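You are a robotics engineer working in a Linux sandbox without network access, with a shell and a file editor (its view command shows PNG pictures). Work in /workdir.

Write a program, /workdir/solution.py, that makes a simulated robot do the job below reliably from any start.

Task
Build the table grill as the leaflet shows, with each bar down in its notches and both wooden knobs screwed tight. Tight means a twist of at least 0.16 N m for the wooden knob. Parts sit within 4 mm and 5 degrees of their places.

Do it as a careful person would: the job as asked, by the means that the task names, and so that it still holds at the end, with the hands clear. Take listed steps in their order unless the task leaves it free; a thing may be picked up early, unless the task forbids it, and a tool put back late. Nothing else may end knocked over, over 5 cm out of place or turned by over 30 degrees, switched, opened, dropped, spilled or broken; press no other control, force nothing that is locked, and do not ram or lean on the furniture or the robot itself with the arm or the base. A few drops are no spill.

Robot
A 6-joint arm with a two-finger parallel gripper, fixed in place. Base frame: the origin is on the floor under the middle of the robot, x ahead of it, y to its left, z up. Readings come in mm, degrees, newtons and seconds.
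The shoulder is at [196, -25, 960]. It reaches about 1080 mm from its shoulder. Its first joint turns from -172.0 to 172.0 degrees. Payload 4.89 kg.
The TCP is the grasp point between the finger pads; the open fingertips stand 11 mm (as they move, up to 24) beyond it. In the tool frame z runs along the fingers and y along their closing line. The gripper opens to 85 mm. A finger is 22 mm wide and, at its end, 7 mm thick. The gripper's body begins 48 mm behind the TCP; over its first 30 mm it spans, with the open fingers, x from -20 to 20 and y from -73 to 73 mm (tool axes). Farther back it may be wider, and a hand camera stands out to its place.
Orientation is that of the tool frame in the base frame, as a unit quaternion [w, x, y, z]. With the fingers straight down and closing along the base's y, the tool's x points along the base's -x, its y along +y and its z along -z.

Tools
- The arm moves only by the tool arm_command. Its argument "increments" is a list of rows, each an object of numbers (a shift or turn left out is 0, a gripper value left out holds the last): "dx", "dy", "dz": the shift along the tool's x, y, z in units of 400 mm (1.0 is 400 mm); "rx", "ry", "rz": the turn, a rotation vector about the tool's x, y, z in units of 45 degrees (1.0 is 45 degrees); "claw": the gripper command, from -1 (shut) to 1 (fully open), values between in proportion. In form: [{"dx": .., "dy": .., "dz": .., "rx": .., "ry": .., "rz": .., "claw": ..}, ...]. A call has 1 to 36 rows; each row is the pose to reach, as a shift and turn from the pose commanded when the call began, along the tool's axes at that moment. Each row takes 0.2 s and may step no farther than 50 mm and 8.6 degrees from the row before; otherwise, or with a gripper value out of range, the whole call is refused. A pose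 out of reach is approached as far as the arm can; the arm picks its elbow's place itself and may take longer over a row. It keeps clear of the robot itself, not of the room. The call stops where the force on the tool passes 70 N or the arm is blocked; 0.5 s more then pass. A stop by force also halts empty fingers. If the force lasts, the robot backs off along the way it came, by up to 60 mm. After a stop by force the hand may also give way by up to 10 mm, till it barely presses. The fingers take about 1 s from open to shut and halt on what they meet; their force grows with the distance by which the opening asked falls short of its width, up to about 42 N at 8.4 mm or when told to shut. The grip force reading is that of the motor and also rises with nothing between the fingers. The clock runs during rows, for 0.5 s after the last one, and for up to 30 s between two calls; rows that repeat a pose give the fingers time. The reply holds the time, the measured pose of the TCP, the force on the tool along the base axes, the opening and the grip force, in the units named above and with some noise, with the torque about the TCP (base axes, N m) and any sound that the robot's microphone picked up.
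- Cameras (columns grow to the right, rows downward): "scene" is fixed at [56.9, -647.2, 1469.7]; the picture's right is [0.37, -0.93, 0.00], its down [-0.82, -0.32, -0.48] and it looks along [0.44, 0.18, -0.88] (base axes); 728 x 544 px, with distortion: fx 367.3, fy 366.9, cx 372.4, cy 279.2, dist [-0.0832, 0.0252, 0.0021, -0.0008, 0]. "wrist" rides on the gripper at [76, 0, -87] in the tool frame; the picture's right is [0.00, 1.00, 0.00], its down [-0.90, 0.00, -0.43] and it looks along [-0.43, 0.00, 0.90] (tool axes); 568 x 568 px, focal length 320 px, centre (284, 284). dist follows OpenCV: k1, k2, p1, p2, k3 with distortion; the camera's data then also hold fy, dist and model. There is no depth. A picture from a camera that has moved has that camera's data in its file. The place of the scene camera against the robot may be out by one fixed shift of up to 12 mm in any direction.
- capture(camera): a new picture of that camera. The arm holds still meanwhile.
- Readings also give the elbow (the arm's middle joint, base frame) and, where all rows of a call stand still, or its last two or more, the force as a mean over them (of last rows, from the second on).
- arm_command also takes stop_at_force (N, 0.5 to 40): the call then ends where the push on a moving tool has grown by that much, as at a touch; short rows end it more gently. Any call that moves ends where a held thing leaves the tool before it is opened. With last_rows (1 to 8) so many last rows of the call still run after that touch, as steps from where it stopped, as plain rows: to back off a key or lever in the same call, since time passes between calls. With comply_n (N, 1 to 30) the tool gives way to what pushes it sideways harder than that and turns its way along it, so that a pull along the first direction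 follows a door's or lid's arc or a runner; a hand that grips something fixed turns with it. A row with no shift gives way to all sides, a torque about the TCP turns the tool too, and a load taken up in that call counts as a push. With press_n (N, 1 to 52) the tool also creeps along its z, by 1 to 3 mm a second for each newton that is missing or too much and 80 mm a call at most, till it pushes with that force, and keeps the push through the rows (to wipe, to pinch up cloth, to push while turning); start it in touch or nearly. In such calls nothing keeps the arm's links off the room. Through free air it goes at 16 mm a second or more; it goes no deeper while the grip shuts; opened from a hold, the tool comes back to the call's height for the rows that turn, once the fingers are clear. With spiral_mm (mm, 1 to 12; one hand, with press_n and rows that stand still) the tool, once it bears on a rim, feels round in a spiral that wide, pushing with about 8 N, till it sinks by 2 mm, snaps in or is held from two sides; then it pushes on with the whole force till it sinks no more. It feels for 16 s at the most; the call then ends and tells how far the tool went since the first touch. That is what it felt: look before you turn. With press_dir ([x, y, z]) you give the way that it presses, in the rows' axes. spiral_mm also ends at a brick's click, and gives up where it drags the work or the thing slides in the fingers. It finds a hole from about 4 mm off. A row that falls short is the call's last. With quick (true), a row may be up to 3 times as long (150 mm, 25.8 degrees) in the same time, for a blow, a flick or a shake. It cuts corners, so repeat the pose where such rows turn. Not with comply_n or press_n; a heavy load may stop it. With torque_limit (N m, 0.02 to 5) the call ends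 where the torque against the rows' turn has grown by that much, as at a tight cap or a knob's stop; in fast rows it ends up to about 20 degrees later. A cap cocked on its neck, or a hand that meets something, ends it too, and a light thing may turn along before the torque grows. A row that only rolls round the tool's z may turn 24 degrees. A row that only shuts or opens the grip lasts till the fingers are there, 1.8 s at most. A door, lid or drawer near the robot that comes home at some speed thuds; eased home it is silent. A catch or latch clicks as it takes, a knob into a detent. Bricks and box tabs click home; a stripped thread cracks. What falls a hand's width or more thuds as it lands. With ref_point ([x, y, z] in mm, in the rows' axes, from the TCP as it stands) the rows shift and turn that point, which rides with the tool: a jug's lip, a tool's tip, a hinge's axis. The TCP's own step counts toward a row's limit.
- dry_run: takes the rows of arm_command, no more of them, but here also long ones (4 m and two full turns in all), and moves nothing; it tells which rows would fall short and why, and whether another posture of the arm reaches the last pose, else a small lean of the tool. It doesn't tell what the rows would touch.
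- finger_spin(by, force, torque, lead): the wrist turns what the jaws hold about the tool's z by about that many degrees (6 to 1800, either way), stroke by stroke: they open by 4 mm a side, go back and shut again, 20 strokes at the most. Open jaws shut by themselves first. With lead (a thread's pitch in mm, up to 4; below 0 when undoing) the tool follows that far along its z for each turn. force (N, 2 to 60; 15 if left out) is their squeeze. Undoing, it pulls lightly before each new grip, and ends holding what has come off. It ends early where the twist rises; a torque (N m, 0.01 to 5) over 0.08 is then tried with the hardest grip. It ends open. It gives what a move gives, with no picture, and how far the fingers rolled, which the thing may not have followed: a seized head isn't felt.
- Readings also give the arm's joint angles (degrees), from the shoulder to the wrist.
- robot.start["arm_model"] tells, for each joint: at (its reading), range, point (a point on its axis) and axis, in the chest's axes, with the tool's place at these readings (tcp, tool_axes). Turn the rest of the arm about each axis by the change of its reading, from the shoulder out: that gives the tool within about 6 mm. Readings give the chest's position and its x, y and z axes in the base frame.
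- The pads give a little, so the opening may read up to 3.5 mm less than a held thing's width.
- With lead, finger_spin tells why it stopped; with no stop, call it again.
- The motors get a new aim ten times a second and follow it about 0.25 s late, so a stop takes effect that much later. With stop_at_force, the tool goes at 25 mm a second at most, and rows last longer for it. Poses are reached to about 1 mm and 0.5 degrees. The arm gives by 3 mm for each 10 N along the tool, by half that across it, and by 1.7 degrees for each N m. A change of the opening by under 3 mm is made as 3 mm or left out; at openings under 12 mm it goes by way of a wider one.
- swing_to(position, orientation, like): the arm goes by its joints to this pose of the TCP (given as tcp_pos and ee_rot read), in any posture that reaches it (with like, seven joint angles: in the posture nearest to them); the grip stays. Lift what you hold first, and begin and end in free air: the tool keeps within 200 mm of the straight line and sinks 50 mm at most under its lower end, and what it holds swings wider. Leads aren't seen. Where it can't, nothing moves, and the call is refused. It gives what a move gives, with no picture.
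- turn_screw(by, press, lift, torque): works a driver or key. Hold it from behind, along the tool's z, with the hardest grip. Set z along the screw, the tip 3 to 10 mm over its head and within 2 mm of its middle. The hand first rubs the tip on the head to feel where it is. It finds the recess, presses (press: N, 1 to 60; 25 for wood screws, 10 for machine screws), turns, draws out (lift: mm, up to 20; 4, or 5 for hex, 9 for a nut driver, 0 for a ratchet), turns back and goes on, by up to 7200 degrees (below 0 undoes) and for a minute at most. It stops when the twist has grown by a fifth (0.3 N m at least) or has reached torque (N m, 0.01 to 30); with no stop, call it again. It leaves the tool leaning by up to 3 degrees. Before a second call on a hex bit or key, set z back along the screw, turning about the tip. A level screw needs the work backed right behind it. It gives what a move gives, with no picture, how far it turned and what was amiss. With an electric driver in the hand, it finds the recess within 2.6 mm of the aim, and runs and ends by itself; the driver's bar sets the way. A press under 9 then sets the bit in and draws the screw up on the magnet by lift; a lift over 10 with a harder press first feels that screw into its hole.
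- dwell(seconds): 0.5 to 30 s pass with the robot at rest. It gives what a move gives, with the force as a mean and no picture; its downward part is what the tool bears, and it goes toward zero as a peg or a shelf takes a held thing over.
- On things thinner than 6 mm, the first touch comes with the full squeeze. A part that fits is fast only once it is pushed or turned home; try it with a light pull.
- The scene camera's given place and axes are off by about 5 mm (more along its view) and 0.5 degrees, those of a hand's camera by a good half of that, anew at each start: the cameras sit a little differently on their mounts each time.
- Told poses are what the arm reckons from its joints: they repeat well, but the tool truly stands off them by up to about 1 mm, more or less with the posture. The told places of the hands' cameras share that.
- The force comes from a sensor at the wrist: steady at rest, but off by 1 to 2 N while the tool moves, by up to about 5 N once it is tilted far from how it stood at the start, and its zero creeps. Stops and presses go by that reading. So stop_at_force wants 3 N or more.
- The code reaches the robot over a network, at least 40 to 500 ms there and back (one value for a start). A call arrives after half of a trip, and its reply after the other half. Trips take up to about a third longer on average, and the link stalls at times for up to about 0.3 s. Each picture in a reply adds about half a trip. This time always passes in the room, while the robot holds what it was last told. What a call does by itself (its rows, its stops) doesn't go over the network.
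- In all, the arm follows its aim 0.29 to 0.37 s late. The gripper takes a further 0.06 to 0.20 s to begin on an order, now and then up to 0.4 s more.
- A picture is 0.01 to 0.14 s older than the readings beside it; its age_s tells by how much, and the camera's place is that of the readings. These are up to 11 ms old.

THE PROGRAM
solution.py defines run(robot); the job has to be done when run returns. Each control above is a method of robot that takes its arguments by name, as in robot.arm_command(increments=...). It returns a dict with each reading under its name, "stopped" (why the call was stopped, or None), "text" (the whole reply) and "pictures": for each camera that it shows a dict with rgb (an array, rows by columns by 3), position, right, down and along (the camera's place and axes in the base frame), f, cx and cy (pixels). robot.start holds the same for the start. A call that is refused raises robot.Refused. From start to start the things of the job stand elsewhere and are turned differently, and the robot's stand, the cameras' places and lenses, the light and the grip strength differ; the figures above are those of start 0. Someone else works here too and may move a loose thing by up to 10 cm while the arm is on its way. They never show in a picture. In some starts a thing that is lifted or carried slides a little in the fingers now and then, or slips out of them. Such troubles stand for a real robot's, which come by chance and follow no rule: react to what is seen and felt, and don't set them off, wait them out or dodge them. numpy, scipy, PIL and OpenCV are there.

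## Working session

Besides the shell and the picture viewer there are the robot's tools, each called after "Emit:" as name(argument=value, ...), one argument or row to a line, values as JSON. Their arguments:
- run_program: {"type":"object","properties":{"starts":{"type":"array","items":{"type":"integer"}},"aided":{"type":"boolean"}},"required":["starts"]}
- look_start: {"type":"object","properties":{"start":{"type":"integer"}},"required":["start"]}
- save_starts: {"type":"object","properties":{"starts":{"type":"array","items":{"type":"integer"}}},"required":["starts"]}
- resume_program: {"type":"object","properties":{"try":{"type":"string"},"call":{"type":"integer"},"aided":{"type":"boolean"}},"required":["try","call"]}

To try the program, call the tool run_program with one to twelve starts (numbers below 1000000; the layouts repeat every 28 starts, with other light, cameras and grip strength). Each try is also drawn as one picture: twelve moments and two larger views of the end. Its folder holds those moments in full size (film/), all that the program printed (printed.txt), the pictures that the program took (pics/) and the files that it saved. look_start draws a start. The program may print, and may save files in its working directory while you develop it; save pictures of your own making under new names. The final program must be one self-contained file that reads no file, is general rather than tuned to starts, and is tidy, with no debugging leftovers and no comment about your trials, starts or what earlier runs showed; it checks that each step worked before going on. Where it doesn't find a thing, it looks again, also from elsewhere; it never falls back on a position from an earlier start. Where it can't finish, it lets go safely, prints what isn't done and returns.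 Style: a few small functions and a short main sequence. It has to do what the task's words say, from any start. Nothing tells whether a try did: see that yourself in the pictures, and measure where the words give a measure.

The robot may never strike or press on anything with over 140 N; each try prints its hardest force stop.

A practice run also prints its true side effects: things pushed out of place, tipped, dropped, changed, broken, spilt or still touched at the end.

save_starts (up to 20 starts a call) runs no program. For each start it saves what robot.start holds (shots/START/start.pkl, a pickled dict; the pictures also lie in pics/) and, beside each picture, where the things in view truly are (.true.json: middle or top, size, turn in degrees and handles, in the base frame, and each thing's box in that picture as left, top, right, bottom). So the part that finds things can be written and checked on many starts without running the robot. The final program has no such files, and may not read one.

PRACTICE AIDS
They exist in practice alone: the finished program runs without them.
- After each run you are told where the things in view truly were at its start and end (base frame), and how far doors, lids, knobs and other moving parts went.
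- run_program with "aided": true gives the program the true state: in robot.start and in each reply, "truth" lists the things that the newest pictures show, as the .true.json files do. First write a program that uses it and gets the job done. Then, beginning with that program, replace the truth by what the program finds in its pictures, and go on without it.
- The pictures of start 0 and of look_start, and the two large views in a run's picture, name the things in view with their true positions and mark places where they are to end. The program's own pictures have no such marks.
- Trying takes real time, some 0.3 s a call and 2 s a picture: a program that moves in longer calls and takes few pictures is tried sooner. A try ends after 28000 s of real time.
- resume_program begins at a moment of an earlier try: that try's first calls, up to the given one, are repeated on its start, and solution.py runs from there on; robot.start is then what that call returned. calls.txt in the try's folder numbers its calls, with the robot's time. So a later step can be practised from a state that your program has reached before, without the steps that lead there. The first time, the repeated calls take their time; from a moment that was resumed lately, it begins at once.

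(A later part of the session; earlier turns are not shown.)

```bash
cd /workdir && cat src/e_plan.py src/f_bench.py
```

```text
# ---------------------------------------------------------------- grasps

ROUND, FLAT, LONG = ("knob", "drip cup"), ("ash pan", "coal grate"), ("gutter", "comb", "bar")
LIFT = 38
SHALLOW = 100
SCOOP = 30
NOTCHES = (-95, -57, -19, 19, 57, 95)
LEANS = (0, 10, -10, 20, -20, -30, 30, -38, 38, -42, 42, -45, -48, -52, -56)
SLOPE = np.degrees(np.arctan2(74.4 - 69, 100))
STEPS = [
    *(("knob", frame((x, 0, 66))) for x in (-157.8, 157.8)),
    ("ash pan", frame((0, 0, 32))),
    ("coal grate", frame((0, 0, 53))),
    ("drip cup", frame((0, -97.2, 28))),
    ("gutter", frame((0, -97, 68))),
    ("comb", frame((0, -50, 59))),
    ("comb", frame((0, 50, 64.4))),
    *(("bar", frame((x, 0, 92), roll=SLOPE)) for x in NOTCHES),
]


class Grasp:
    """A hand pose in a part's frame (or in base), given by the fingertips. The jaws open by play beyond width,
    and where there is little room on one side, the open hand may keep to the other side by shift."""

    def __init__(self, tip, width, play, yaw=0, tilt=0, cost=0, shift=0, base=frame()):
        self.pose = base @ tool(tip, yaw, tilt) @ frame((0, 0, -fingertip(width)))
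        self.width, self.opening, self.spot = width, width + play, (*tip[:2], width)
        self.cost, self.shift = cost, shift


def dip(tilt):
    """How far the corner of a leaning fingertip hangs below its middle."""
    return 11 * abs(np.sin(np.radians(tilt)))


def round_grasps(height, width, tilts):
    """Grasps across a cylinder. Those from its side reach as far round it as the table allows where it lies."""
    depths = [8 if abs(tilt) < 45 else (14 - dip(abs(tilt) - 90)) / abs(np.sin(np.radians(tilt))) for tilt in tilts]
    return [Grasp(apply(frame((0, 0, height), pitch=-tilt), (0, 0, -depth)), width, play, 0, tilt, 20 - play)
            for tilt, depth in zip(tilts, depths) for play in (18, 10)]


def handle_grasps(height, thickness, length):
    return [Grasp((0, 0, height + dip(tilt)), width, 15, yaw, tilt, cost)
            for width, yaw, cost in ((thickness, 90, 0), (length, 0, 10)) for tilt in LEANS]


def lying_grasps(name, angles, offsets, height, play, tilts, shift=0):
    """Grasps across a long part that lies rolled by one of the angles."""
    grasps = []
    for angle, x in product(angles, offsets):
        rest = frame(yaw=-heading(name, frame())) @ laid(name, angle)
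        points = apply(rest, SHAPES[name].points)
        ys = points[abs(points[:, 0] - x) < 11.5, 1]
        grasps += [Grasp((x, (ys.min() + ys.max()) / 2, height + dip(tilt)), np.ptp(ys), play, yaw, tilt,
                         SHALLOW + abs(x) / 2, shift, inv(rest)) for yaw in (0, 180) for tilt in tilts]
    return grasps


GRASPS = {
    "firebox": [Grasp((0, 68.5, 68), 3, 11)],
    "knob": [*round_grasps(31, 32, (0, -60, -52, -70, 60, 52, 70, 80, -80, 90, -90, 100, -100, 110, -110, 125)),
             *round_grasps(6, 22, (90, -90, 115, -115))],
    "ash pan": handle_grasps(4, 12, 46),
    "coal grate": handle_grasps(6.5, 14.4, 39),
    "drip cup": [*(Grasp((0, 0, 12 + dip(tilt)), 36, 14, 0, tilt) for tilt in LEANS[:6]),
                 *round_grasps(20, 36, (45, -45, 60, -60, 90, -90)), *round_grasps(8, 36, (130, -130))],
    "gutter": [*(Grasp((x, 0, z + dip(tilt)), 22, 7, 0, tilt, abs(x) / 2 + cost, 2.6) for x in (0, 25, -25, -50, -70)
                 for z, cost in ((3.5, 0), (12.5, SHALLOW)) for tilt in LEANS[:8]),
               *lying_grasps("gutter", (90, 180), (0, 45, -45), 11, 20, (0, 20), 9.5)],
    # A comb that lies flat is taken by its edges and laid over a rim, where the wide open jaws can scoop it up.
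    "comb": [*(Grasp((x, 0, z + dip(tilt)), 4, 10, 0, tilt, abs(x) / 2 + cost)
               for z, cost in ((26, 0), (33, 40), (41, SHALLOW)) for x in (0, 38, -38, 76, -76) for tilt in LEANS[:5]),
             *(Grasp((x, 0, 26), 4, 52, 0, tilt, abs(x) / 2 + 90) for x in (0, 38, -38) for tilt in (0, 20, -20)),
             *lying_grasps("comb", range(66, 115, 8), (0, 38, -38), 0.8, 10, (0,), 3.5)],
    # Between two bars there is room for the fingertips only. One that has rolled over is taken by a flank and a rim.
    "bar": [*(Grasp((0, y, 8 + dip(tilt)), 24.4, 8, 90, tilt, abs(y) / 2)
              for y in (0, 40, -40, 79, -79) for tilt in LEANS[:6]),
            *(Grasp((0, y, 18.3 + abs(tilt) / 8), 24.4, 6, 90, tilt, SHALLOW + abs(y) / 2)
              for y in (0, 30, -30) for tilt in LEANS[:6]),
            *lying_grasps("bar", (41, 180), (0, 50, -50), 1, 8, (0, 20)),
            *lying_grasps("bar", (131,), (0,), 8, 8, (0, 20))],
}


def turns(name):
    """The turns about its upright axis that leave a part looking the same."""
    return [frame(yaw=yaw) for yaw in range(0, 360, 15 if name in ROUND else 180)]


def clearance(T, width, obstacles, level):
    """The least gap between the hand or the wrist at T and the obstacle points or the table."""
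    q = joints(T, 7)
    if q is None:
        return -99
    elbow, end, wrist, _ = links(q)
    bones = np.r_[np.linspace(elbow[:3, 3], end[:3, 3], 9)[4:], apply(wrist, [(0, 0, 25), (0, 0, -30)]),
                  apply(end, [(0, -10, 0), (0, 60, 0), (-25, SIDE, 0), (40, SIDE, 0)])]
    near = apply(inv(T), obstacles)
    near = near[norm(near - (0, 0, -60), axis=1) < 150]
    low = bones[bones[:, 2] < obstacles[:, 2].max() + 70]
    gaps = [hand(round(width)).distance(near), apply(T, hand(round(width)).points)[:, 2] - level,
            bones[:, 2] - level - 55, cdist(low, obstacles[::5]).ravel() - 55]
    return np.concatenate(gaps).min()


def between_pads(g, T, points):
    """Whether any of the points would lie well between the pads in the grasp at T."""
    return (abs(apply(inv(T), points) - (0, 0, fingertip(g.width) - 19)) < (9, g.opening / 2, 16)).all(1).any()


def over(T, level):
    """The pose at carrying height above T."""
    return drawn_in(raised(T, max(level + 195 - T[2, 3], 0)))


def backed(T, distance):
    """The hand pose T, drawn upward in the plane of the pads."""
    up = np.array([0, 0, 1]) - T[2, 1] * T[:3, 1]
    return frame(distance * up / norm(up)) @ T


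def aside(g, T, obstacles, level):
    """The pose of the open hand about the grasp at T."""
    options = [T @ frame((0, y, 0)) for y in (0, g.shift, -g.shift) if g.shift]
    return next((P for P in options if clearance(P, g.opening, obstacles, level) > 0.4), T)


def approach_cost(g, T, lift, obstacles, level):
    """How awkward it is to come down to the grasp at T from lift above it; infinite if that can't be done."""
    if T[2, 2] > -0.3 or joints(T) is None or joints(raised(T, lift)) is None or joints(over(T, level), 3) is None:
        return np.inf
    gap, above = np.inf, raised(T, lift)
    for P in (aside(g, T, obstacles, level), backed(T, LIFT / 2), *line(above, over(T, level), 60), above):
        if (gap := min(gap, clearance(P, g.opening, obstacles, level))) < 0.4:
            return np.inf
    lean, slant = np.degrees([np.arccos(-T[2, 2] * 0.99999), abs(np.arcsin(T[2, 1]))])
    return lean + 3 * slant + 3 * max(10 - gap, 0) + abs(joints(T)[5]) / 20


def ways(name, poses, obstacles, level, grasps=None, lift=LIFT):
    """For each grasp that works on a part at one of the poses: the least cost of coming there, and that hand pose."""
    found = {}
    for g in GRASPS[name] if grasps is None else grasps:
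        options = [pose @ turn @ g.pose for pose in poses for turn in turns(name)]
        costs = [approach_cost(g, T, lift, obstacles, level) for T in options]
        if min(costs) < np.inf:
            found[g] = min(costs), options[np.argmin(costs)]
    return found


def picks(name, pose, obstacles, level, grasps=None, skew=0):
    """The ways to take a part at that pose. The closing jaws may turn it by skew, right a bar, or raise a comb."""
    if name == "comb" and pose[2, 2] < 0.5:
        wide = [g for g in grasps or GRASPS[name] if g.opening > g.width + 40]
        steeper = pose @ frame(roll=-SCOOP * np.sign(pose[2, 1]))
        scooped = ways(name, [steeper], np.r_[obstacles, apply(pose, SHAPES[name].skin)], level, wide)
        return {**scooped, **ways(name, [pose], obstacles, level, grasps)}
    poses = [pose @ frame(yaw=yaw) for yaw in {skew, -skew}]
    if name == "bar" and pose[2, 2] > 0.85:
        poses = [max((rolled(name, pose, angle) for angle in range(-30, 31)), key=lambda T: T[2, 2])]
    found = ways(name, poses, obstacles, level, grasps)
    if name == "comb" and not found:
        return ways(name, [rolled(name, pose, angle) for angle in (4, -4, 8, -8)], obstacles, level, grasps)
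    return found


def best_way(here, there):
    """The least awkward grasp that works at both ends, and the hand poses there, or None."""
    g = min((g for g in here if g in there), key=lambda g: g.cost + here[g][0] + there[g][0], default=None)
    return g and (g, here[g][1], there[g][1])


def lift_of(seat):
    """How far above its seat a part hangs clear of the firebox and of what is on it."""
    return max(118 - seat[2, 3], LIFT)


def ways_to_seat(name, box, seat, obstacles, level):
    """A knob is first stood on its stud, and a bar is let into its notches from where the fingers still have room.
    A comb or the gutter may go in a little aslant, and then rights itself."""
    pivot, seat = frame(0.6 * SHAPES[name].middle), raised(seat, {"knob": 8, "bar": 10}.get(name, 0))
    slants = (0, 3, -3, 6, -6) if name in ("comb", "gutter") else (0,)
    poses = [box @ seat @ pivot @ frame(roll=slant) @ inv(pivot) for slant in slants]
    return ways(name, poses, obstacles, level, lift=lift_of(seat))

# ---------------------------------------------------------------- finding things

TABLE = 750
COUNTS = {"ash pan": 1, "coal grate": 1, "gutter": 1, "bar": 6, "comb": 2, "knob": 2, "drip cup": 1}
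HOLDERS = {"bar": "rack", "comb": "stand"}
RESTS = {"knob": [frame((22.5, 0, 16), pitch=-90), frame()], "comb": [frame((0, 0, 6))], "bar": [frame((0, 0, 30))]}
ROLLS = {"knob": (90, 0), "drip cup": (0, 90), "gutter": (0, 90), "bar": (41,), "comb": (0, 35, -35, 95, -95)}
PROOF = {"bar": 0.5, "comb": 0.42, "knob": 0.42, "rack": 0.38}


class Mishap(Exception):
    """A step went wrong and is worth another try."""


class Thing:
    """Something on the table. It has a seat while it is built into the firebox, and a grip while it is held."""

    def __init__(self, name, pose):
        self.name, self.shape, self.pose = name, SHAPES[name], pose
        self.seat = self.grasp = self.grip = self.source = None
        self.views, self.missed, self.checked = [], [], False


class Bench:
    """The robot and what it knows of the table."""

    def __init__(self, robot):
        self.robot, self.arm = robot, Arm(robot)
        self.camera = inv(self.arm.pose) @ camera_pose(robot.start["pictures"]["wrist"])
        self.mount, self.level = np.eye(4), TABLE
        self.box, self.things, self.held, self.ground = None, [], None, np.zeros((0, 2))

    def add(self, name, pose):
        self.things.append(Thing(name, pose))
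        return self.things[-1]

    def loose(self, name):
        return [thing for thing in self.things if thing.name == name and thing.seat is None]

    def seated(self, seat):
        return next((thing for thing in self.things if thing.seat is seat), None)

    def others(self, *things):
        """The shapes and poses of all but the given things."""
        for thing in self.things:
            if thing.seat is not None:
                thing.pose = self.box.pose @ thing.seat
            elif thing is self.held:
                thing.pose = self.arm.pose @ thing.grip
        return [(thing.shape, thing.pose) for thing in self.things if thing not in things]

    def hiding(self, thing):
        """The shapes and poses of the things that may hide parts of this one."""
        return [(shape, T) for shape, T in self.others(thing)
                if shape is not SHAPES["rack"] and norm((T - thing.pose)[:2, 3]) < 300]

    def obstacles(self, *things):
        return np.vstack([apply(T, shape.skin) for shape, T in self.others(self.held, *things)])

    def fit(self, thing, views, leeway, axes=None):
        hiding = self.hiding(thing)
        return fit(thing.shape, thing.pose, views, leeway, axes, hiding)

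    def holding(self):
        reply = self.arm.reply
        return "left the tool" not in str(reply["stopped"]) and reply["opening"] > self.held.grasp.width / 2

    def rise(self):
        """Goes up to carrying height: first straight up, and gently with a load."""
        start, top = self.arm.aim, over(self.arm.aim, self.level)
        clear = drawn_in(raised(start, min(LIFT, top[2, 3] - start[2, 3])))
        if not self.arm.follow([*line(start, clear, 10 if self.held else 45), *line(clear, top)]):
            raise Mishap("the hand was stopped, or lost its load, as it rose")

    def travel(self, goal, width=None):
        """Goes to a pose at carrying height, on the robot's side of the leaflet and above all parts."""
        start, goal = self.arm.aim, drawn_in(goal)
        carried = hand(85).points
        if self.held:
            carried = np.r_[carried, apply(self.held.grip, self.held.shape.points)]
        limit = 780 if len(line(start, goal, 50, 10)) > 3 else np.inf
        for height in range(0, 200, 20):
            A, B = (drawn_in(raised(outward(T, min(limit - radius(T), 0)), height)) for T in (start, goal))
            way = swing(A, B)
            if min(apply(T, carried)[:, 2].min() for T in way) > self.level + 125:
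                break
        if not self.arm.follow([*line(start, A), *way, *line(B, goal)], width):
            raise Mishap("the hand was stopped, or lost its load, on its way")

    def look(self, goal=None):
        if goal is not None:
            self.travel(goal, None if self.held else 85)
        reply = self.robot.capture(camera="wrist")
        view = View(reply["pictures"]["wrist"], self.camera, self.mount, self.arm.reply["opening"])
        self.arm.agree(reply, view.tcp)
        return view

    def look_at(self, T, turn=0, distance=300):
        """A picture with T in its middle, taken from the robot's side or, with a turn, from round the corner."""
        spot = (*T[:2, 3], self.level + 25)
        tilt = np.clip((radius(T) - 880) / 6, 0, 25) * (turn == 0)
        return self.look(tool(spot, bearing(T) + turn, tilt) @ frame(-apply(self.camera, (0, 0, distance))))


def overlaps(shape, T, others):
    """Whether, seen from above, the shape at T shares much of its ground with one of the others, holders aside."""
    ground = apply(T, shape.points[::3]) * (1, 1, 0)
    return any(other.hides(apply(inv(pose), ground), apply(inv(pose), (*T[:2, 3], 1e5)), 4).mean() > 0.3
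               for other, pose in others
               if norm(pose[:2, 3] - T[:2, 3]) < 250 and other not in (SHAPES["rack"], SHAPES["stand"]))


def find(bench, name, views, centre, reach, known, count=1):
    """The poses of up to count things of this name that the views show apart from the known ones, surest first."""
    shape, found = SHAPES[name], []
    shift, twist = {"knob": (10, 25), "drip cup": (10, 25), "comb": (20, 4)}.get(name, (12, 4))
    for rest in RESTS.get(name, [frame()]):
        rough = sightings(name, raised(rest, bench.level), views, centre, reach)
        rough = ((T, colour) for T, colour in rough if radius(T) < 1150 and not overlaps(shape, T, known))
        for T, colour in islice(rough, count + 6):
            T, edges = fit(shape, T, views, (shift, shift, 0, 0, 0, twist))
            found += [(edges + colour / 2, T)] if edges > PROOF.get(name, 0.55) else []
    poses = []
    for _, T in sorted(found, key=lambda entry: -entry[0]):
        poses += [] if overlaps(shape, T, [*known, *((shape, P) for P in poses)]) else [T]
    return poses[:count]


def firebox_poses(bench, views, centre):
    """The firebox's rough pose near centre, either way round, each with its support. Edges settle its heading."""
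    shape = SHAPES["firebox"]
    spot = next((T for T, _ in sightings("firebox", frame((0, 0, bench.level)), views, centre, 400)), frame(centre))
    results = [fit(shape, spot @ frame(yaw=yaw), views, (30, 30, 0, 0, 0, 8)) for yaw in range(0, 180, 12)]
    T, _ = max(results, key=lambda result: result[1])
    return [fit(shape, T @ frame(yaw=yaw), views, (6, 6, 0, 0, 0, 3)) for yaw in (0, 180)]


def find_firebox(bench):
    """Finds the firebox, and from all round it the table's height and the true seats of the camera and the jaws."""
    for turn in (0, -30, 30):
        ahead = frame((*SHOULDER[:2], bench.level), turn)
        views = [bench.look(ahead @ tool((560, 0, 380), 0, 20))]
        seen = sightings("firebox", frame((0, 0, bench.level)), views, apply(ahead, (800, 0, 0)), 600)
        T, colour = next(iter(seen), (None, 0))
        if colour > 0.3:
            views += [bench.look(frame(T[:3, 3], bearing(T)) @ tool(*pose)) for pose in (
                ((-20, -30, 270), 90, 0), ((-130, 0, 210), 0, 22),
                ((-20, 30, 270), -90, 0), ((-90, 110, 230), -120, -25))]
            results = [calibrate(SHAPES["firebox"], P, views) for P, _ in firebox_poses(bench, views, T[:3, 3])]
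            edges, T, mount = max(results, key=lambda result: result[0])
            if edges > 0.55:
                bench.box, bench.mount, bench.level = bench.add("firebox", T), mount, T[2, 3]
                jaws = np.median([jaws_seen(view, mount) for view in views], 0)
                bench.camera = screw(-np.clip(jaws, -2.5, 2.5)) @ bench.camera
                return
    raise Mishap("the firebox wasn't found")


def find_leaflet(bench, views):
    """Notes the leaflet if it stands behind the firebox, where it could be in the hand's way."""
    behind = frame(bench.box.pose[:3, 3], bearing(bench.box.pose))
    guesses = [behind @ frame((x, y, 0), yaw)
               for x, y, yaw in product((130, 190, 250), range(-180, 181, 60), (-15, 10))]
    results = [fit(SHAPES["leaflet"], T, views, (35, 35, 0, 0, 0, 14), T) for T in guesses]
    T, edges = max(results, key=lambda result: result[1])
    if edges > 0.55:
        bench.add("leaflet", T)


def missing(bench):
    counts = {name: count - sum(thing.name == name for thing in bench.things) for name, count in COUNTS.items()}
    return {name: count for name, count in counts.items() if count}


def sweep(bench, side):
    """Views from all over the table, with the hand turned to one side."""
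    middle = frame((*SHOULDER[:2], bench.level), bearing(bench.box.pose))
    views = [bench.look(middle @ tool((480, 0, 330), 0, 15))]
    for step, out in ((-44, 780), (-34, 640), (-24, 800), (-12, 640), (0, 800), (12, 660), (22, 800), (33, 800)):
        spot = middle @ frame(yaw=step - 9 + 9 * side) @ frame((out, 0, 380), pitch=(640 - out) / 14)
        views.append(bench.look(spot @ tool((0, 0, 0), 90 * side)))
    return views


def find_holder(bench, name, views):
    """Notes the holder in which the loose parts of this name stand."""
    holder, poses = HOLDERS[name], [thing.pose for thing in bench.loose(name)]
    middle = frame((*np.mean(poses, 0)[:2, 3], bench.level), heading(name, poses[0]) - heading(name, frame()))
    thing = next(iter(bench.loose(holder)), None) or bench.add(holder, middle)
    steps = range(len(poses) - COUNTS[name], COUNTS[name] - len(poses) + 1)
    guesses = [middle @ frame((19 * k, 0, 0) if name == "bar" else (0, 19 * k, 0)) for k in steps]
    hiding = bench.hiding(thing)
    results = [fit(thing.shape, T, views, (8, 8, 0, 0, 0, 3), others=hiding) for T in (thing.pose, *guesses)]
    thing.pose = max(results, key=lambda result: result[1])[0]


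def survey(bench, side):
    """Sweeps the camera over the table and notes the missing parts, their holders and the leaflet."""
    views = [view.past(bench.box.shape, bench.box.pose) for view in sweep(bench, side)]
    if not bench.loose("leaflet"):
        find_leaflet(bench, views)
    for name, count in missing(bench).items():
        for T in find(bench, name, views, bench.box.pose[:3, 3], 800, bench.others(), count):
            bench.ground = np.r_[bench.ground, apply(T, bench.add(name, T).shape.points)[:, :2]]
        if name in HOLDERS and bench.loose(name):
            find_holder(bench, name, views)


def tumbled(bench, thing, views, reach):
    """The likeliest pose of a part that may have fallen and lie any way up, or None."""
    name, shape = thing.name, thing.shape
    known = [(other, T) for other, T in bench.others(thing) if norm((T - thing.pose)[:2, 3]) < reach + 120]
    views = [view.without(known) for view in views]

    def likeliest(guesses, leeway, count, sunk):
        results = []
        for T in guesses:
            hiding = [(other, P) for other, P in known if norm((P - T)[:2, 3]) < 200]
            T, _ = fit(shape, T, views, leeway, frame(apply(T, shape.middle), heading(name, T)), hiding)
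            afloat = apply(T, shape.points)[:, 2].min() > bench.level - sunk
            results.append((evidence(T, outlines_of(shape, T, views, hiding)) if afloat else -np.inf, T))
        return sorted(results, key=lambda result: -result[0])[:count]

    rests = [raised(laid(name, angle), bench.level + height)
             for angle in ROLLS.get(name, (0,)) for height in (0, 35, 90)]
    seeds = [T for rest in rests for T, _ in sightings(name, rest, views, thing.pose[:3, 3], reach)[:2]]
    poses = [T for _, T in likeliest([thing.pose, *seeds], (18, 10, 20, 0, 20, 5), 3, 20)]
    if name in ROUND:
        sides = [(0, 0), (180, 0), *product((50, 90, 130), range(0, 360, 30))]
        poses = [rolled(name, frame(apply(T, shape.middle) - shape.middle), *side) for T in poses for side in sides]
    else:
        angles = range(0, 360, 20) if name in LONG else (0, 10, -10)
        poses = [rolled(name, T, angle) for T in poses for angle in angles]
    poses = [T for _, T in likeliest(poses, (8, 8, 8, 8, 8, 15) if name in ROUND else (8, 6, 8, 10, 4, 2), 4, 5)]
    poses = [rolled(name, T, angle) for T in poses for angle in (0, 14, -14)]
    best, T = likeliest(poses, (3, 3, 3, 5, 2, 1), 1, 4)[0]
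    return T if best > 45 else None


def confirm(bench, thing, views, leeway=10):
    """Whether the views show the thing about where it was. Its pose is then put right."""
    T, edges = bench.fit(thing, views, (leeway, leeway, 0, 0, 0, 12 if thing.name in ROUND else 0.4 * leeway))
    if seen := edges > PROOF.get(thing.name, 0.55):
        thing.pose = T
    return seen


def confirm_around(bench, thing):
    """Puts right the poses of the parts like this one that lie near it, and of their holder."""
    for other in [*bench.loose(thing.name), *bench.loose(HOLDERS.get(thing.name))]:
        if other is not thing and norm((other.pose - thing.pose)[:2, 3]) < 130:
            seen = confirm(bench, other, thing.views, 12 if other.name != "stand" else 18)
            if not seen and other.name != thing.name and len(thing.views) > 1:
                find_holder(bench, thing.name, thing.views)


def sight(bench, thing):
    """Looks at a loose part from nearby, and from all round if it isn't as it was. Tells whether it was seen."""
    for _ in range(3):
        thing.views, before = [bench.look_at(thing.pose)], thing.pose
        if thing.source is None and confirm(bench, thing, thing.views):
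            confirm_around(bench, thing)
            return True
        thing.source = before
        thing.views += [bench.look_at(before, turn) for turn in (-80, 80)]
        confirm_around(bench, thing)
        if (T := tumbled(bench, thing, thing.views, 330)) is None:
            return False
        thing.pose = T
        if norm((T - before)[:2, 3]) < 70:
            thing.source = None
            return True
    return False


def seek(bench, thing):
    """Searches the whole table for a part that has gone astray. Tells whether it was seen."""
    for side in (1, -1):
        if (T := tumbled(bench, thing, sweep(bench, side), 700)) is not None:
            thing.pose = T
            if sight(bench, thing):
                return True
    return False


def in_order(bench, name):
    """The loose parts of this name: first any that has been disturbed, then the least hemmed in and nearest."""
    def rank(thing):
        gaps = [norm((other.pose - thing.pose)[:2, 3]) for other in (bench.box, *bench.loose(name))]
        untouched = thing.source is None and gaps[0] > 110
        return untouched, thing.pose[2, 2] > 0.99, sum(gap < 43 for gap in gaps), gaps[0]
    return sorted(bench.loose(name), key=rank)


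def sighted(bench, name):
    """Yields the loose parts of this name as they are seen."""
    for side in (1, -1):
        if not bench.loose(name):
            survey(bench, side)
    yield from (thing for thing in in_order(bench, name) if sight(bench, thing) or seek(bench, thing))


def see_firebox(bench, views):
    """Updates the firebox's pose from the views, and tells whether it was about as before. If not, seeks it anew."""
    box, before = bench.box, bench.box.pose
    box.pose, edges = bench.fit(box, views, (4, 4, 0.3, 0, 0, 1.5))
    if edges > 0.5 and (len(views) > 1 or norm(apply(box.pose - before, box.shape.points), axis=1).max() < 3.5):
        return True
    bench.rise()
    views = [bench.look_at(box.pose, turn, 380) for turn in (-80, 0, 80)]
    T, edges = max(firebox_poses(bench, views, box.pose[:3, 3]), key=lambda result: result[1])
    if edges > 0.5:
        box.pose = T
    return False
```

```bash
cd /workdir && cat src/g_hands.py src/z_main.py; cat dev/log.py; cat dev/mk.sh
```

```text
# ---------------------------------------------------------------- handling

TWIST = 0.25


def in_pads(T):
    """The share of a small move of the hand that lies in the plane of its pads."""
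    return screw(unscrew(T) * (1, 0, 1, 0, 1, 0))


def hover(bench, g, T):
    """Brings the open hand to just above T, and returns the view from there."""
    bench.travel(over(backed(T, LIFT), bench.level), g.opening)
    bench.arm.move(backed(T, LIFT))
    return bench.look()


def seize(bench, thing, g, T):
    """Comes down to the hand pose T by feel and shuts the jaws."""
    arm, P = bench.arm, aside(g, T, bench.obstacles(thing), bench.level)
    arrived = arm.feel(backed(T, LIFT - 5), backed(T, 16), backed(P, 12), backed(P, 5), P)
    if not arrived and arm.pose[2, 3] > T[2, 3] + 2.5:
        raise Mishap(f"the hand met something above the {thing.name}")
    if not max(g.width - 4.5, g.width / 2) < arm.grip(0) < g.width + 2.5:
        raise Mishap(f"the jaws missed the {thing.name}")


def grab(bench, thing, g, T):
    """Shuts the jaws on a loose part, with the hand pose T put right by a last look."""
    views, leeway = [hover(bench, g, T)], (4, 4, 0.5, 0, 0, 8 if thing.name == "knob" else 2)
    thing.source, thing.missed = thing.pose, [*thing.missed, g.spot]
    if bench.fit(thing, views, leeway)[1] < 0.35:
        raise Mishap(f"the {thing.name} has moved")
    pose = bench.fit(thing, views + thing.views, leeway)[0]
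    T = pose @ inv(thing.pose) @ T
    seize(bench, thing, g, T)
    bench.held, thing.grasp, thing.source, thing.missed = thing, g, pose, []
    thing.grip = in_pads(inv(bench.arm.pose) @ T) @ inv(g.pose)


def way_out(bench, thing):
    """The shifts, up and then level, that free a part from under other things."""
    points = bench.obstacles(thing)
    gaps = thing.shape.distance(apply(inv(thing.source), points))
    points = points[(gaps > 2) & (gaps < 120)]
    for length, height, yaw in product((0, 12, 25, 40, 60), (2, 19), range(0, 360, 30)):
        shifts = [frame((0, 0, height)), frame(yaw=yaw) @ frame((length, 0, height), -yaw)]
        way = [shift @ thing.source for shift in line(*shifts, 4)]
        end = way[-1]
        covered = thing.shape.hides(apply(inv(end), points), apply(inv(end), (*end[:2, 3], -1e5)), 0.5).any()
        if not covered and all((thing.shape.distance(apply(inv(T), points)) > 0).all() for T in way):
            return shifts if length else []
    return []


def take(bench, thing, g, T):
    arm = bench.arm
    grab(bench, thing, g, T)
    if shifts := way_out(bench, thing):
        arm.feel(*(shift @ arm.aim for shift in shifts), force=10)
    bench.rise()
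    if not bench.holding():
        raise Mishap(f"the {thing.name} didn't come up")


def take_hold(bench, thing, g, T):
    """Shuts the jaws on the firebox or on a part of it, with the hand pose T put right by a last look."""
    before = bench.box.pose
    if not see_firebox(bench, [hover(bench, g, T)]):
        raise Mishap("the firebox has moved")
    seize(bench, thing, g, bench.box.pose @ inv(before) @ T)


def see_grip(bench, view):
    """Notes if the held part has slid in the jaws. It slides downward, as down has been for it since it was lifted."""
    thing, held = bench.held, view.tcp @ bench.held.grip
    lean = np.degrees(np.arctan2(-view.tcp[2, 0], -view.tcp[2, 2]))
    axes = view.tcp @ frame((0, 0, fingertip(thing.grasp.width) - 8), pitch=lean)
    sideways = 8 * norm(np.cross(held[2, :3], thing.source[2, :3]))
    _, kept = fit(thing.shape, held, [view], [0.5] * 6, axes)
    T, slid = fit(thing.shape, raised(held, -3), [view], (sideways, 0.3, 7, 0.3, 6, 0.3), axes)
    if slid > kept + 0.06:
        thing.grip = inv(view.tcp) @ axes @ in_pads(inv(axes) @ T @ inv(held) @ axes) @ inv(axes) @ held


def let_go(bench, width):
    arm, thing = bench.arm, bench.held
    arm.follow([aside(thing.grasp, arm.aim, bench.obstacles(), bench.level) if thing else arm.aim], width)
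    bench.held = None
    arm.follow(line(arm.aim, backed(arm.aim, LIFT), 10))


def lower(bench, seat):
    """Lowers the held part by feel. Tells whether it is in its seat, as the hand's height or else a picture shows."""
    arm, thing = bench.arm, bench.held
    T = bench.box.pose @ seat @ inv(thing.grip)
    if thing.name == "bar":
        arm.feel(raised(T, LIFT - 4), raised(T, 6), T, force=4)
        return arm.pose[2, 3] < T[2, 3] + 5
    arm.feel(raised(T, lift_of(seat) - 4), raised(T, 14), raised(T, -9), force=4)
    for search in ({}, {"spiral_mm": 4}):
        if arm.pose[2, 3] > min(T[2, 3], (bench.box.pose @ seat @ thing.grasp.pose)[2, 3] + 1) + 3 and bench.holding():
            arm.press([arm.aim] * 10, 7, **search)
    if not 3 < arm.pose[2, 3] - T[2, 3] < 12:
        return arm.pose[2, 3] < T[2, 3] + 3
    view, hiding = bench.look(), bench.hiding(thing)
    there, kept = (fit(thing.shape, P, [view], [1] * 6, others=hiding)[1]
                   for P in (bench.box.pose @ seat, view.tcp @ thing.grip))
    return there > kept + 0.02


def put(bench, seat):
    """Brings the held part into its seat by sight and feel, and lets go once it is all the way down."""
    arm, thing = bench.arm, bench.held
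    for _ in range(3):
        T = raised(bench.box.pose @ seat @ inv(thing.grip), lift_of(seat))
        bench.travel(over(T, bench.level))
        if not arm.move(T) or not bench.holding():
            break
        view = bench.look()
        see_grip(bench, view)
        if see_firebox(bench, [view]) and lower(bench, seat) and bench.holding():
            return let_go(bench, thing.grasp.opening)
        bench.rise()
    if not bench.holding():
        thing.source = bench.box.pose @ seat
    raise Mishap(f"the {thing.name} didn't go into its seat")


def set_down(bench, place):
    """Lowers the held part at that place till it stands on something, and lets go."""
    arm, thing = bench.arm, bench.held
    T = place @ inv(thing.grip)
    bench.travel(over(T, bench.level))
    arm.move(raised(T, LIFT))
    arm.feel(raised(T, 10), raised(T, -6))
    let_go(bench, thing.grasp.opening)
    thing.pose = thing.source = place


def free_hand(bench):
    """Empties and lifts the hand. A part that it still holds goes back to where it was taken from."""
    thing = bench.held
    if thing and not bench.holding():
        thing.pose = bench.arm.pose @ thing.grip
        thing.pose[2, 3], bench.held = thing.source[2, 3], None
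        if norm((thing.pose - thing.source)[:2, 3]) < 30:
            thing.pose = thing.source
    elif thing:
        bench.rise()
        set_down(bench, thing.source)
    elif bench.arm.width == 0:
        let_go(bench, bench.arm.reply["opening"] + 7)
    bench.rise()


def astray(bench, thing, T):
    """How far the thing at T would reach beyond the ground on which parts were seen, and so perhaps off the table."""
    rim = ConvexHull(bench.ground).equations
    return (apply(T, thing.shape.points[::15])[:, :2] @ rim[:, :2].T + rim[:, 2]).max()


def free_places(bench, thing, angle):
    """Poses on the known ground, well in reach, where the thing, rolled by the angle, would lie clear of all else."""
    taken, rest, found = bench.obstacles(thing)[::3, :2], raised(laid(thing.name, angle), bench.level), []
    for step, out, yaw in product(range(-45, 46, 3), range(560, 861, 30), range(0, 360, 45)):
        T = frame((*SHOULDER[:2], 0), bearing(bench.box.pose) + step) @ frame((out, 0, 0), yaw) @ rest
        points, beyond = apply(T, thing.shape.points[::15])[:, :2], astray(bench, thing, T)
        if beyond < 0.3 * np.ptp(points, axis=0).min() and (room := cdist(points, taken).min()) > 15:
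            found.append((norm(T[:2, 3] - thing.pose[:2, 3]) / 10 - min(room, 70) + 2 * max(beyond, 0), T))
    return [T for _, T in sorted(found, key=lambda place: place[0])[:40]]


def free_notches(bench, bar):
    """Poses in the rack's free notches, nearest first: in the row or drawn out of it."""
    rack = bench.loose("rack")[0]
    taken = bench.obstacles(bar, rack)
    notches = sorted(product(NOTCHES, (0, 28, -28)),
                     key=lambda at: norm(apply(rack.pose, (*at, 30)) - bar.pose[:3, 3]) + abs(at[1]))
    poses = [rack.pose @ frame((x, y, 30)) for x, y in notches]
    return [T for T in poses if bar.shape.distance(apply(inv(T), taken)).min() > 5]


def places(bench, thing):
    """Poses, best first, at which a part may be laid down for a new grasp."""
    name = thing.name
    if name == "comb":
        flat = frame((0, 0, 55), roll=-90)
        racks = bench.loose("rack") if len(bench.loose("bar")) == COUNTS["bar"] else []
        return [rack.pose @ frame(yaw=yaw) @ frame((0, 64 + 12 * (yaw % 180 > 0), 0)) @ flat
                for rack in racks for yaw in range(0, 360, 90)]
    on_table = [T for angle in ROLLS.get(name, (0,)) for T in free_places(bench, thing, angle)]
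    if name == "bar":
        notches = free_notches(bench, thing)
        return [*notches, *on_table, *(raised(rolled(name, T, 180), 10) for T in notches)]
    return on_table


def detour(bench, thing, goals):
    """A way to lay the part where a grasp for its seat can take it or, if it lies upside down, to turn it part way.
    If need be, a long part is let go of before it is rolled all the way, and any other is taken askew."""
    name, obstacles, level = thing.name, bench.obstacles(thing), bench.level
    long, options = name in LONG, places(bench, thing) if goals else []
    for give in (0, 10, 20, 30, 38):
        starts = fresh_picks(bench, thing, obstacles, 0 if long else give)
        for place in options:
            poses = [raised(rolled(name, place, angle), give / 5) for angle in {give, -give}] if long else [place]
            way = best_way(starts, ways(name, poses, obstacles, level, starts))
            if way and (thing.pose[2, 2] < -0.8 or picks(name, place, obstacles, level, goals)):
                return way


def fresh_picks(bench, thing, obstacles, skew=0):
    """The ways to take the thing and nothing else, with those made dearer that have failed on it."""
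    found = picks(thing.name, thing.pose, obstacles, bench.level, skew=skew)
    return {g: (cost + 70 * thing.missed.count(g.spot), T)
            for g, (cost, T) in found.items() if not between_pads(g, T, obstacles)}


def hop(bench, bar, starts, goals):
    """Nips a bar and moves it to the next notch or out of its row, where the fingers have room. False if it can't."""
    arm, obstacles, level = bench.arm, bench.obstacles(bar), bench.level
    for place in free_notches(bench, bar):
        shift = frame(place[:3, 3] - bar.pose[:3, 3])
        if norm(shift[:2, 3]) >= 55 or abs(shift[2, 3]) >= 3 or bar.pose[2, 2] <= 0.99:
            continue
        nips = {g: way for g, way in starts.items()
                if approach_cost(g, shift @ way[1], LIFT, obstacles, level) < np.inf}
        if nips and picks("bar", place, obstacles, level, goals):
            grab(bench, bar, *best_way(nips, nips)[:2])
            shift = frame((*(place - bar.source)[:2, 3], 0))
            height = 19 if abs(shift[:3, 3] @ place[:3, 0]) > 5 else 9
            up = raised(arm.aim, height)
            kept = arm.follow([*line(arm.aim, up, 10), up, *line(up, shift @ up, 10), shift @ up,
                               *line(shift @ up, raised(shift @ up, 2 - height), 10)])
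            let_go(bench, bar.grasp.opening)
            bar.pose, bar.source = place, None if kept else place
            return True
    return False


def free_slides(bench, thing):
    """Level shifts that keep a part on the table, run it into nothing and leave its middle in the open.
    Short ones come first, and those that bring it well in reach."""
    def sunk(T):
        return sum((shape.distance(apply(inv(P) @ T, thing.shape.skin[::2])) < -1).sum() for shape, P in others)

    others, shifts = [(shape, P) for shape, P in bench.others(thing) if norm((P - thing.pose)[:2, 3]) < 450], []
    allowed, rim = sunk(thing.pose) + 2, max(astray(bench, thing, thing.pose), 25)
    taken = bench.obstacles(thing)[:, :2]
    for yaw in range(0, 360, 15):
        for length in range(10, 200, 10):
            shift = frame(apply(frame(yaw=heading(thing.name, thing.pose) + yaw), (length, 0, 0)))
            if sunk(T := shift @ thing.pose) > allowed or astray(bench, thing, T) > rim:
                break
            if length in range(40, 200, 30) and norm(taken - apply(T, thing.shape.middle)[:2], axis=1).min() > 22:
                shifts.append((length + 2 * max(radius(T), 960), shift))
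    return [shift for _, shift in sorted(shifts, key=lambda entry: entry[0])]


def haul(bench, thing):
    """Slides a flat part to where it can be grasped, with the shut fingers pressing on it. Tells whether it did."""
    arm, obstacles, level, shape = bench.arm, bench.obstacles(thing), bench.level, thing.shape
    span, middle = np.maximum(np.ptp(shape.points, axis=0) / 2 - 14, 0), apply(thing.pose, shape.middle)
    spots = shape.middle + span * block((-1, -0.5, 0, 0.5, 1), (-1, 0, 1), (0,))
    presses = [Grasp((x, y, level + 4 + dip(tilt)), 0, 0, bearing(thing.pose) + yaw, tilt)
               for x, y, _ in np.unique(apply(thing.pose, spots), axis=0)
               for yaw, tilt in ((0, 0), (90, 0), (-90, 0), (0, 42))]
    standing = apply(thing.pose, shape.points)
    standing = np.r_[obstacles, standing[standing[:, 2] > level + 14]]
    costs = {g: cost for g in presses if (cost := approach_cost(g, g.pose, LIFT, standing, level)) < np.inf}
    for shift in free_slides(bench, thing)[:30]:
        clear = [g for g in costs
                 if all(clearance(T, 0, obstacles, level) > 1 for T in line(g.pose, shift @ g.pose, 15))]
        if clear and picks(thing.name, shift @ thing.pose, obstacles, level):
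            way = shift[:2, 3] / norm(shift[:2, 3])
            offsets = np.transpose([g.spot[:2] - middle[:2] for g in clear])
            ahead, beside = np.array([way, way[::-1] * (-1, 1)]) @ offsets
            g = clear[np.argmin(5 * abs(beside) - ahead / 2 + [costs[g] for g in clear])]
            hover(bench, g, g.pose)
            arm.feel(raised(g.pose, 25), raised(g.pose, -8))
            arm.press(line(arm.aim, shift @ arm.aim, 6), 12)
            arm.move(raised(arm.aim, 25))
            thing.pose = thing.source = shift @ thing.pose
            return True
    return False


def bring(bench, name, seat):
    """Takes the next part of this name to its seat, or, if no one firm grasp does for that, part of the way."""
    stuck = []
    for thing in sighted(bench, name):
        obstacles = bench.obstacles(thing)
        starts = fresh_picks(bench, thing, obstacles)
        goals = ways_to_seat(name, bench.box.pose, seat, obstacles, bench.level)
        direct, way = best_way(starts, goals), None
        if not direct or (name == "bar" and direct[0].cost >= SHALLOW):
            firm = [g for g in goals if g.cost < SHALLOW or name != "bar"]
            if name == "bar" and hop(bench, thing, starts, firm):
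                return
            way = detour(bench, thing, firm)
        if way or direct:
            g, start, goal = way or direct
            take(bench, thing, g, start)
            if way:
                return set_down(bench, goal @ inv(g.pose))
            put(bench, inv(bench.box.pose) @ goal @ inv(g.pose))
            thing.seat, thing.views = seat, [bench.look()]
            return
        if name in (*FLAT, "comb") and thing.pose[2, 3] < bench.level + 25:
            stuck.append(thing)
    if not any(haul(bench, thing) for thing in stuck):
        raise Mishap(f"no {name} could be found and grasped")


def tighten(bench, knob):
    """Screws down a knob that stands on its stud, and proves the twist."""
    arm = bench.arm
    standing = bench.box.pose @ raised(knob.seat, 8)
    holds = ways("knob", [standing], bench.obstacles(knob), bench.level, GRASPS["knob"][:2])
    if not holds:
        raise Mishap("the knob is out of reach")
    g, T, _ = best_way(holds, holds)
    take_hold(bench, knob, g, T)
    for _ in range(5):
        arm.note(bench.robot.finger_spin(by=1080, force=20, lead=1.25, torque=TWIST), 1)
        if "torque asked for" in arm.reply["text"]:
            break
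    arm.grip(0)
    free = arm.follow([arm.aim @ frame(yaw=k) for k in range(2, 40, 2)], torque_limit=TWIST)
    let_go(bench, g.opening)
    if free:
        knob.seat = None
        raise Mishap("the knob turns without getting tight")
    knob.views = [bench.look()]


def in_reach(box):
    """Whether the hand can work upright at both studs, and nearly so at the combs and the gutter."""
    spots = [((-158, 0, 160), 0), ((158, 0, 160), 0), ((0, -97, 150), 5), ((0, 50, 170), 5)]
    return all(joints(tool(apply(box, spot), bearing(box), lean)) is not None for spot, lean in spots)


def nearer_place(bench):
    """The closest pose for the firebox that has all seats in reach and leaves room round the loose things, or None."""
    box, best, result = bench.box, np.inf, None
    others = np.vstack([apply(thing.pose, thing.shape.points[::2])[:, :2] for thing in bench.things
                        if thing is not box and thing.seat is None and thing.name != "stand"])
    for yaw, way in product(range(-24, 25, 4), range(-45, 46, 15)):
        shifts = (frame(apply(frame(yaw=bearing(box.pose) + way), (-length, 0, 0))) for length in range(0, 200, 3))
        T = next((T for shift in shifts if in_reach(outward(T := shift @ box.pose @ frame(yaw=yaw), 6))), None)
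        if T is not None:
            gaps = [cdist(apply(P, box.shape.points[::4])[:, :2], others).min() for P in line(box.pose, T, 20)]
            cost = norm(T[:3, 3] - box.pose[:3, 3]) + abs(yaw) / 2 - min(gaps[-1], 35)
            if min(gaps) > 8 and cost < best:
                best, result = cost, T
    return result


def draw_firebox(bench, goal):
    """Slides the firebox by its wall. The wall gives in the jaws, so the hand turns a little farther."""
    box, arm, g = bench.box, bench.arm, GRASPS["firebox"][0]
    options = [box.pose @ frame(yaw=yaw) @ g.pose @ frame(yaw=flip) for yaw in (0, 180) for flip in (0, 180)]
    T = min(options, key=lambda T: radius(T) + approach_cost(g, T, LIFT, bench.obstacles(), bench.level))
    take_hold(bench, box, g, T)
    grip, give = inv(arm.aim) @ box.pose, np.clip(unscrew(inv(box.pose) @ goal)[5], -3, 3)
    arm.follow(line(arm.aim, goal @ inv(grip) @ frame(yaw=-give), 4, 1.5), stop_at_force=25)
    box.pose = frame((*(arm.aim @ grip)[:2, 3], bench.level), unscrew(arm.aim @ grip)[5])
    let_go(bench, g.opening)
    bench.rise()
    box.pose, _ = bench.fit(box, [bench.look_at(box.pose)], (15, 15, 0, 0, 0, 8))


def inspect(bench, thing):
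    """Checks that the part and its like are seated, from more sides if in doubt. One that isn't counts as loose."""
    bench.rise()
    views = [*thing.views, bench.look_at(bench.box.pose)]
    see_firebox(bench, views)
    for part in [part for part in bench.things if part.name == thing.name and part.seat is not None]:
        for doubt in (0.035, 0.05):
            (_, there), (T, best) = (bench.fit(part, views, [leeway] * 6) for leeway in (0.7, 5))
            part.checked = there > 0.35 and (best < there + doubt or np.abs(unscrew(inv(part.pose) @ T)).max() < 2.5)
            if part.checked or len(views) > 2:
                break
            views += [bench.look_at(bench.box.pose, turn) for turn in (-80, 80)]
        if not part.checked and part.name != "knob":
            seen = best > PROOF.get(part.name, 0.55) + 0.03
            part.seat, part.pose, part.source = (None, T, None) if seen else (None, part.pose, T)
    if not thing.checked:
        raise Mishap(f"the {thing.name} isn't in its seat")


def build_in(bench, name, seat):
    free_hand(bench)
    for _ in range(3):
        if name == "knob" and not in_reach(outward(bench.box.pose, 1)) and (goal := nearer_place(bench)) is not None:
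            draw_firebox(bench, goal)
    if not bench.seated(seat):
        bring(bench, name, seat)
    if thing := bench.seated(seat):
        if name == "knob":
            bench.rise()
            tighten(bench, thing)
        inspect(bench, thing)


# ---------------------------------------------------------------- the job

def get_bearings(bench):
    find_firebox(bench)
    for side in (1, -1):
        if missing(bench):
            survey(bench, side)


def attempt(action, bench, *details):
    try:
        action(bench, *details)
        return True
    except (Mishap, bench.robot.Refused, IndexError, ValueError) as trouble:
        print("Setback:", trouble)
        return False


def undone(bench):
    return [i for i, (_, seat) in enumerate(STEPS) if not (bench.seated(seat) and bench.seated(seat).checked)]


def run(robot):
    bench, tries = Bench(robot), [0] * len(STEPS)
    if attempt(get_bearings, bench) or attempt(get_bearings, bench):
        while (steps := undone(bench)) and tries[steps[0]] < 14:
            tries[steps[0]] += 1 if attempt(build_in, bench, *STEPS[steps[0]]) else 2
    attempt(free_hand, bench) or attempt(free_hand, bench)
    left = [STEPS[i][0] for i in undone(bench)]
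    print("Not built in: " + ", ".join(left) if left else "The grill is built.")

# ---- dev logging
from types import SimpleNamespace
import time as _time, pickle as _pickle, json as _json
np.set_printoptions(precision=1,suppress=True,linewidth=200)
_f=open('log.txt','w',buffering=1); _S=SimpleNamespace(n=0,t=0,truth=[],depth=0,bench=None,pic=0,w=85,states={},fits=[])
_NAMES={'grill firebox':'firebox','wooden knob':'knob','fat gutter':'gutter','notched comb':'comb','grill bar':'bar'}
def _log(*a): print(f'{_S.n:3d} {_S.t:4.0f}',*a,file=_f)
_g=open('brief.txt','w',buffering=1)
def _b(x): _g.write(x+' '); _g.flush()
def _v(v): return ','.join('%.0f'%x for x in np.round(v)+0.)
def _nm(sh): return next((k for k,v in SHAPES.items() if v is sh),'?')
def _mid(name,T): return apply(T,(0,0,11.5) if name=='bar' else SHAPES[name].middle)
def _truth(name,T):
    c=_mid(name,T); L=[t for t in _S.truth if _NAMES.get(t['name'],t['name'])==name]
    return min(L,key=lambda t:norm(c-t['centre'])) if L else None
def _true(name,T):
    t=_truth(name,T); return f"true{np.array(t['centre'])-_mid(name,T)} tilt{t['tilt']}" if t else ''
class _R:
    def __init__(s,r): s.r=r; s.start=r.start; s.Refused=r.Refused
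    def __getattr__(s,k):
        fn=getattr(s.r,k)
        def call(**a):
            r=fn(**a); _S.n+=1; _S.t=r.get('time',_S.t)
            if k=='capture':
                _S.truth=r.get('truth',[]); B=_S.bench
                if B: _S.states[_S.n]=dict(offset=B.arm.offset,width=B.arm.reply['opening'],box=None if B.box is None else B.box.pose,things=[(t.name,t.pose.copy(),t.seat,t.grip if t is B.held else None) for t in B.things],mount=B.mount,camera=B.camera,level=B.level,truth=_S.truth,at=r['pictures']['wrist']['position']); _pickle.dump(_S.states,open('states.pkl','wb'))
            else:
                extra={x:v for x,v in a.items() if x not in('increments','press_dir','force','lead')}
                odd=[l for l in r['text'].split('\n') if any(w in l for w in('sound','reach','heard'))]
                if extra or r['stopped'] or odd or (k=='arm_command' and len(a['increments'])==2 and abs(r['opening']-_S.w)>1): _log('   ',k[:6],*(f'{x[:6]}={v}' for x,v in extra.items()),np.array(r['tcp_pos']),'F',np.array(r['wrist_force']),'Mz',r['moment'][2],'w',r['opening'],(r['stopped'] or '')[11:40],*[o[:200] for o in odd],*[x[-22:] for x in r['text'].split('\n') if 'first touch' in x])
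                if 'spiral_mm' in a: _b('SP'+''.join(x.split(':')[1].replace(' ','') for x in r['text'].split('\n') if 'first touch' in x))
                if 'torque_limit' in a: _b(f"Mz{r['moment'][2]}")
                if odd: _b(f'[{_S.n} '+odd[0][:60]+']')
                if r['stopped'] and (not extra or 'left the' in r['stopped']): _b(f'[{_S.n} '+r['stopped'][8:45]+' '+_v(r['tcp_pos'])+']')
            _S.w=r.get('opening',_S.w)
            return r
        return call
_fit=fit
def fit(shape,T,views,leeway,axes=None,others=()):
    P,e=_fit(shape,T,views,leeway,axes,others)
    if not _S.depth:
        A=frame(apply(T,shape.middle)) if axes is None else axes; d=unscrew(inv(A)@P@inv(T)@A)
        _log('  fit',_nm(shape),len(views),leeway[0],f'{e:.2f}',d,'hand' if axes is not None else '',_true(_nm(shape),P)); _S.fits.append((e,d))
    return P,e
def _wrap(name,quiet=False,show=None,before=None):
    fn=globals()[name]
    def w(*a,**k):
        if before: before(*a)
        if not show: _log(name,*[x if isinstance(x,str) else getattr(x,'name','') for x in a[1:]])
        _S.depth+=quiet; t=_time.process_time()
        try: r=fn(*a,**k)
        except Mishap as m:
            if not getattr(m,'told',0): m.told=1; _b(f'!!{_S.n} {m}'); _log('!! MISHAP',name,m)
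            raise
        finally: _S.depth-=quiet
        if show and not _S.depth: _log(name,show(r,*a),f'cpu{_time.process_time()-t:.0f}')
        return r
    globals()[name]=w
_lean=lambda T:'%.0f'%np.degrees(np.arccos(-T[2,2]*.99999))
_tag=lambda x:(lambda *a:_b(x))
_wrap('find',True,lambda r,b,n,*a:n+' '+' '.join(_true(n,T) for T in r))
_wrap('find_firebox',True,lambda r,b:_true('firebox',b.box.pose)+f' level {b.level:.1f}')
_wrap('tumbled',True,lambda r,b,t,v,*a:(lambda x:_b("TUM"+x[4:]) or x)('none' if r is None else ",".join(_true(t.name,r).split()).replace("[,","[").replace(",]","]")+'/%.0f'%np.degrees(np.arccos(r[2,2]*.9999))))
_wrap('sight',False,lambda r,b,t:(r or _b('unseen'),f'{t.name} {r} '+_true(t.name,t.pose))[1])
_wrap('survey',True,lambda r,b,*a:(missing(b) and _b(str(missing(b))) or '')+' '.join(t.name[:4]+str(t.pose[:2,3].round().astype(int)) for t in b.things),_tag('SURVEY'))
_wrap('detour',False,lambda r,b,t,g:f'{t.name} goals {len(g)} found {bool(r)}',_tag('DETOUR'))
_wrap('hop',False,lambda r,*a:_b('HOP'*r) or str(r)); _wrap('haul',before=_tag('HAUL')); _wrap('seek',before=_tag('SEEK')); _wrap('find_holder',True,lambda r,b,n,v:str(b.loose(HOLDERS[n])[0].pose[:2,3]))
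_wrap('take',before=lambda b,t,g,T:(g.cost>=40 and _b(f'COST{g.cost:.0f}')) or _log(f'  grasp {GRASPS[t.name].index(g)} w{g.width} lean {_lean(T)} slant {np.degrees(np.arcsin(T[2,1])):.0f} q6 {joints(T,180)[5]:.0f}'))
_wrap('build_in',before=lambda b,n,s:_b(f'\n{_S.n} {n.split()[-1]}:'))
_wrap('set_down',before=_tag('SETDOWN'))
for _n in ('put','tighten','inspect'): _wrap(_n)
_th=take_hold
def take_hold(b,n,g,T):
    if n.name=='firebox': _b('DRAG')
    return _th(b,n,g,T)
_in=inspect
def inspect(b,t):
    _S.fits=[]
    try: _in(b,t)
    finally:
        F=_S.fits
        if F and F[0][0]<.55: _b(f'B{F[0][0]*100:.0f}')
        for (a,_),(c,d) in zip(F[1::2],F[2::2]):
            if a<.48 or c>a+.04: _b(f'V{a*100:.0f}/{c*100:.0f}({_v(d)})')
_sg=see_grip
def see_grip(bench,view):
    th=bench.held; N=view.tcp@inv(th.grasp.pose); t=_truth(th.name,N)
    if t:
        d=(np.array(t['centre'])-_mid(th.name,N))@view.tcp[:3,:3]; dt=t['tilt']-np.degrees(np.arccos(N[2,2]*.99999)); _log('  in hand true',d,round(dt))
        if norm(d)>3 or abs(dt)>2: _b(f'T({_v(d)};{dt:.0f})')
    g0=th.grip; _S.fits=[]; _sg(bench,view); (a,_),(c,d)=_S.fits[0],_S.fits[-1]
    if th.grip is not g0 or c>a+.04: _b(('SLID' if th.grip is not g0 else 'H')+f'{a*100:.0f}/{c*100:.0f}({_v(d)})')
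_lo=lower
def lower(bench,seat):
    _S.fits=[]; r=_lo(bench,seat)
    if _S.fits: _b('SITS%.0f/%.0f'%(_S.fits[0][0]*100,_S.fits[1][0]*100))
    return r
_lg=let_go
def let_go(bench,w):
    if bench.held:
        z=(inv(bench.box.pose)@bench.arm.pose@bench.held.grip)[2,3]; _log('  let go at z',round(z,1)); _b(f'z{z:.1f}')
    return _lg(bench,w)
_init=Bench.__init__
def _i(s,r): _init(s,r); _S.bench=s
Bench.__init__=_i
_run=run
def run(robot):
    try: _run(_R(robot))
    except SystemExit: print('aborted')
    finally: _b(f'\nEND {_S.n} t{_S.t:.0f} cpu{_time.process_time():.0f}\n'); _log('END cpu',round(_time.process_time()))
_at=attempt; _S.lost=0
def attempt(action,bench,*d):
    n=_S.n; ok=_at(action,bench,*d)
    _S.lost=_S.lost+1 if not ok and open('brief.txt').read().endswith('grasped ') else 0
    if _S.lost>=2: _b('ABORT'); raise SystemExit
    return ok
cd /workdir; cat src/*.py dev/log.py > solution.py; cd /tmp && python3 -c "import sys; sys.path.insert(0,'/workdir'); import solution"
```

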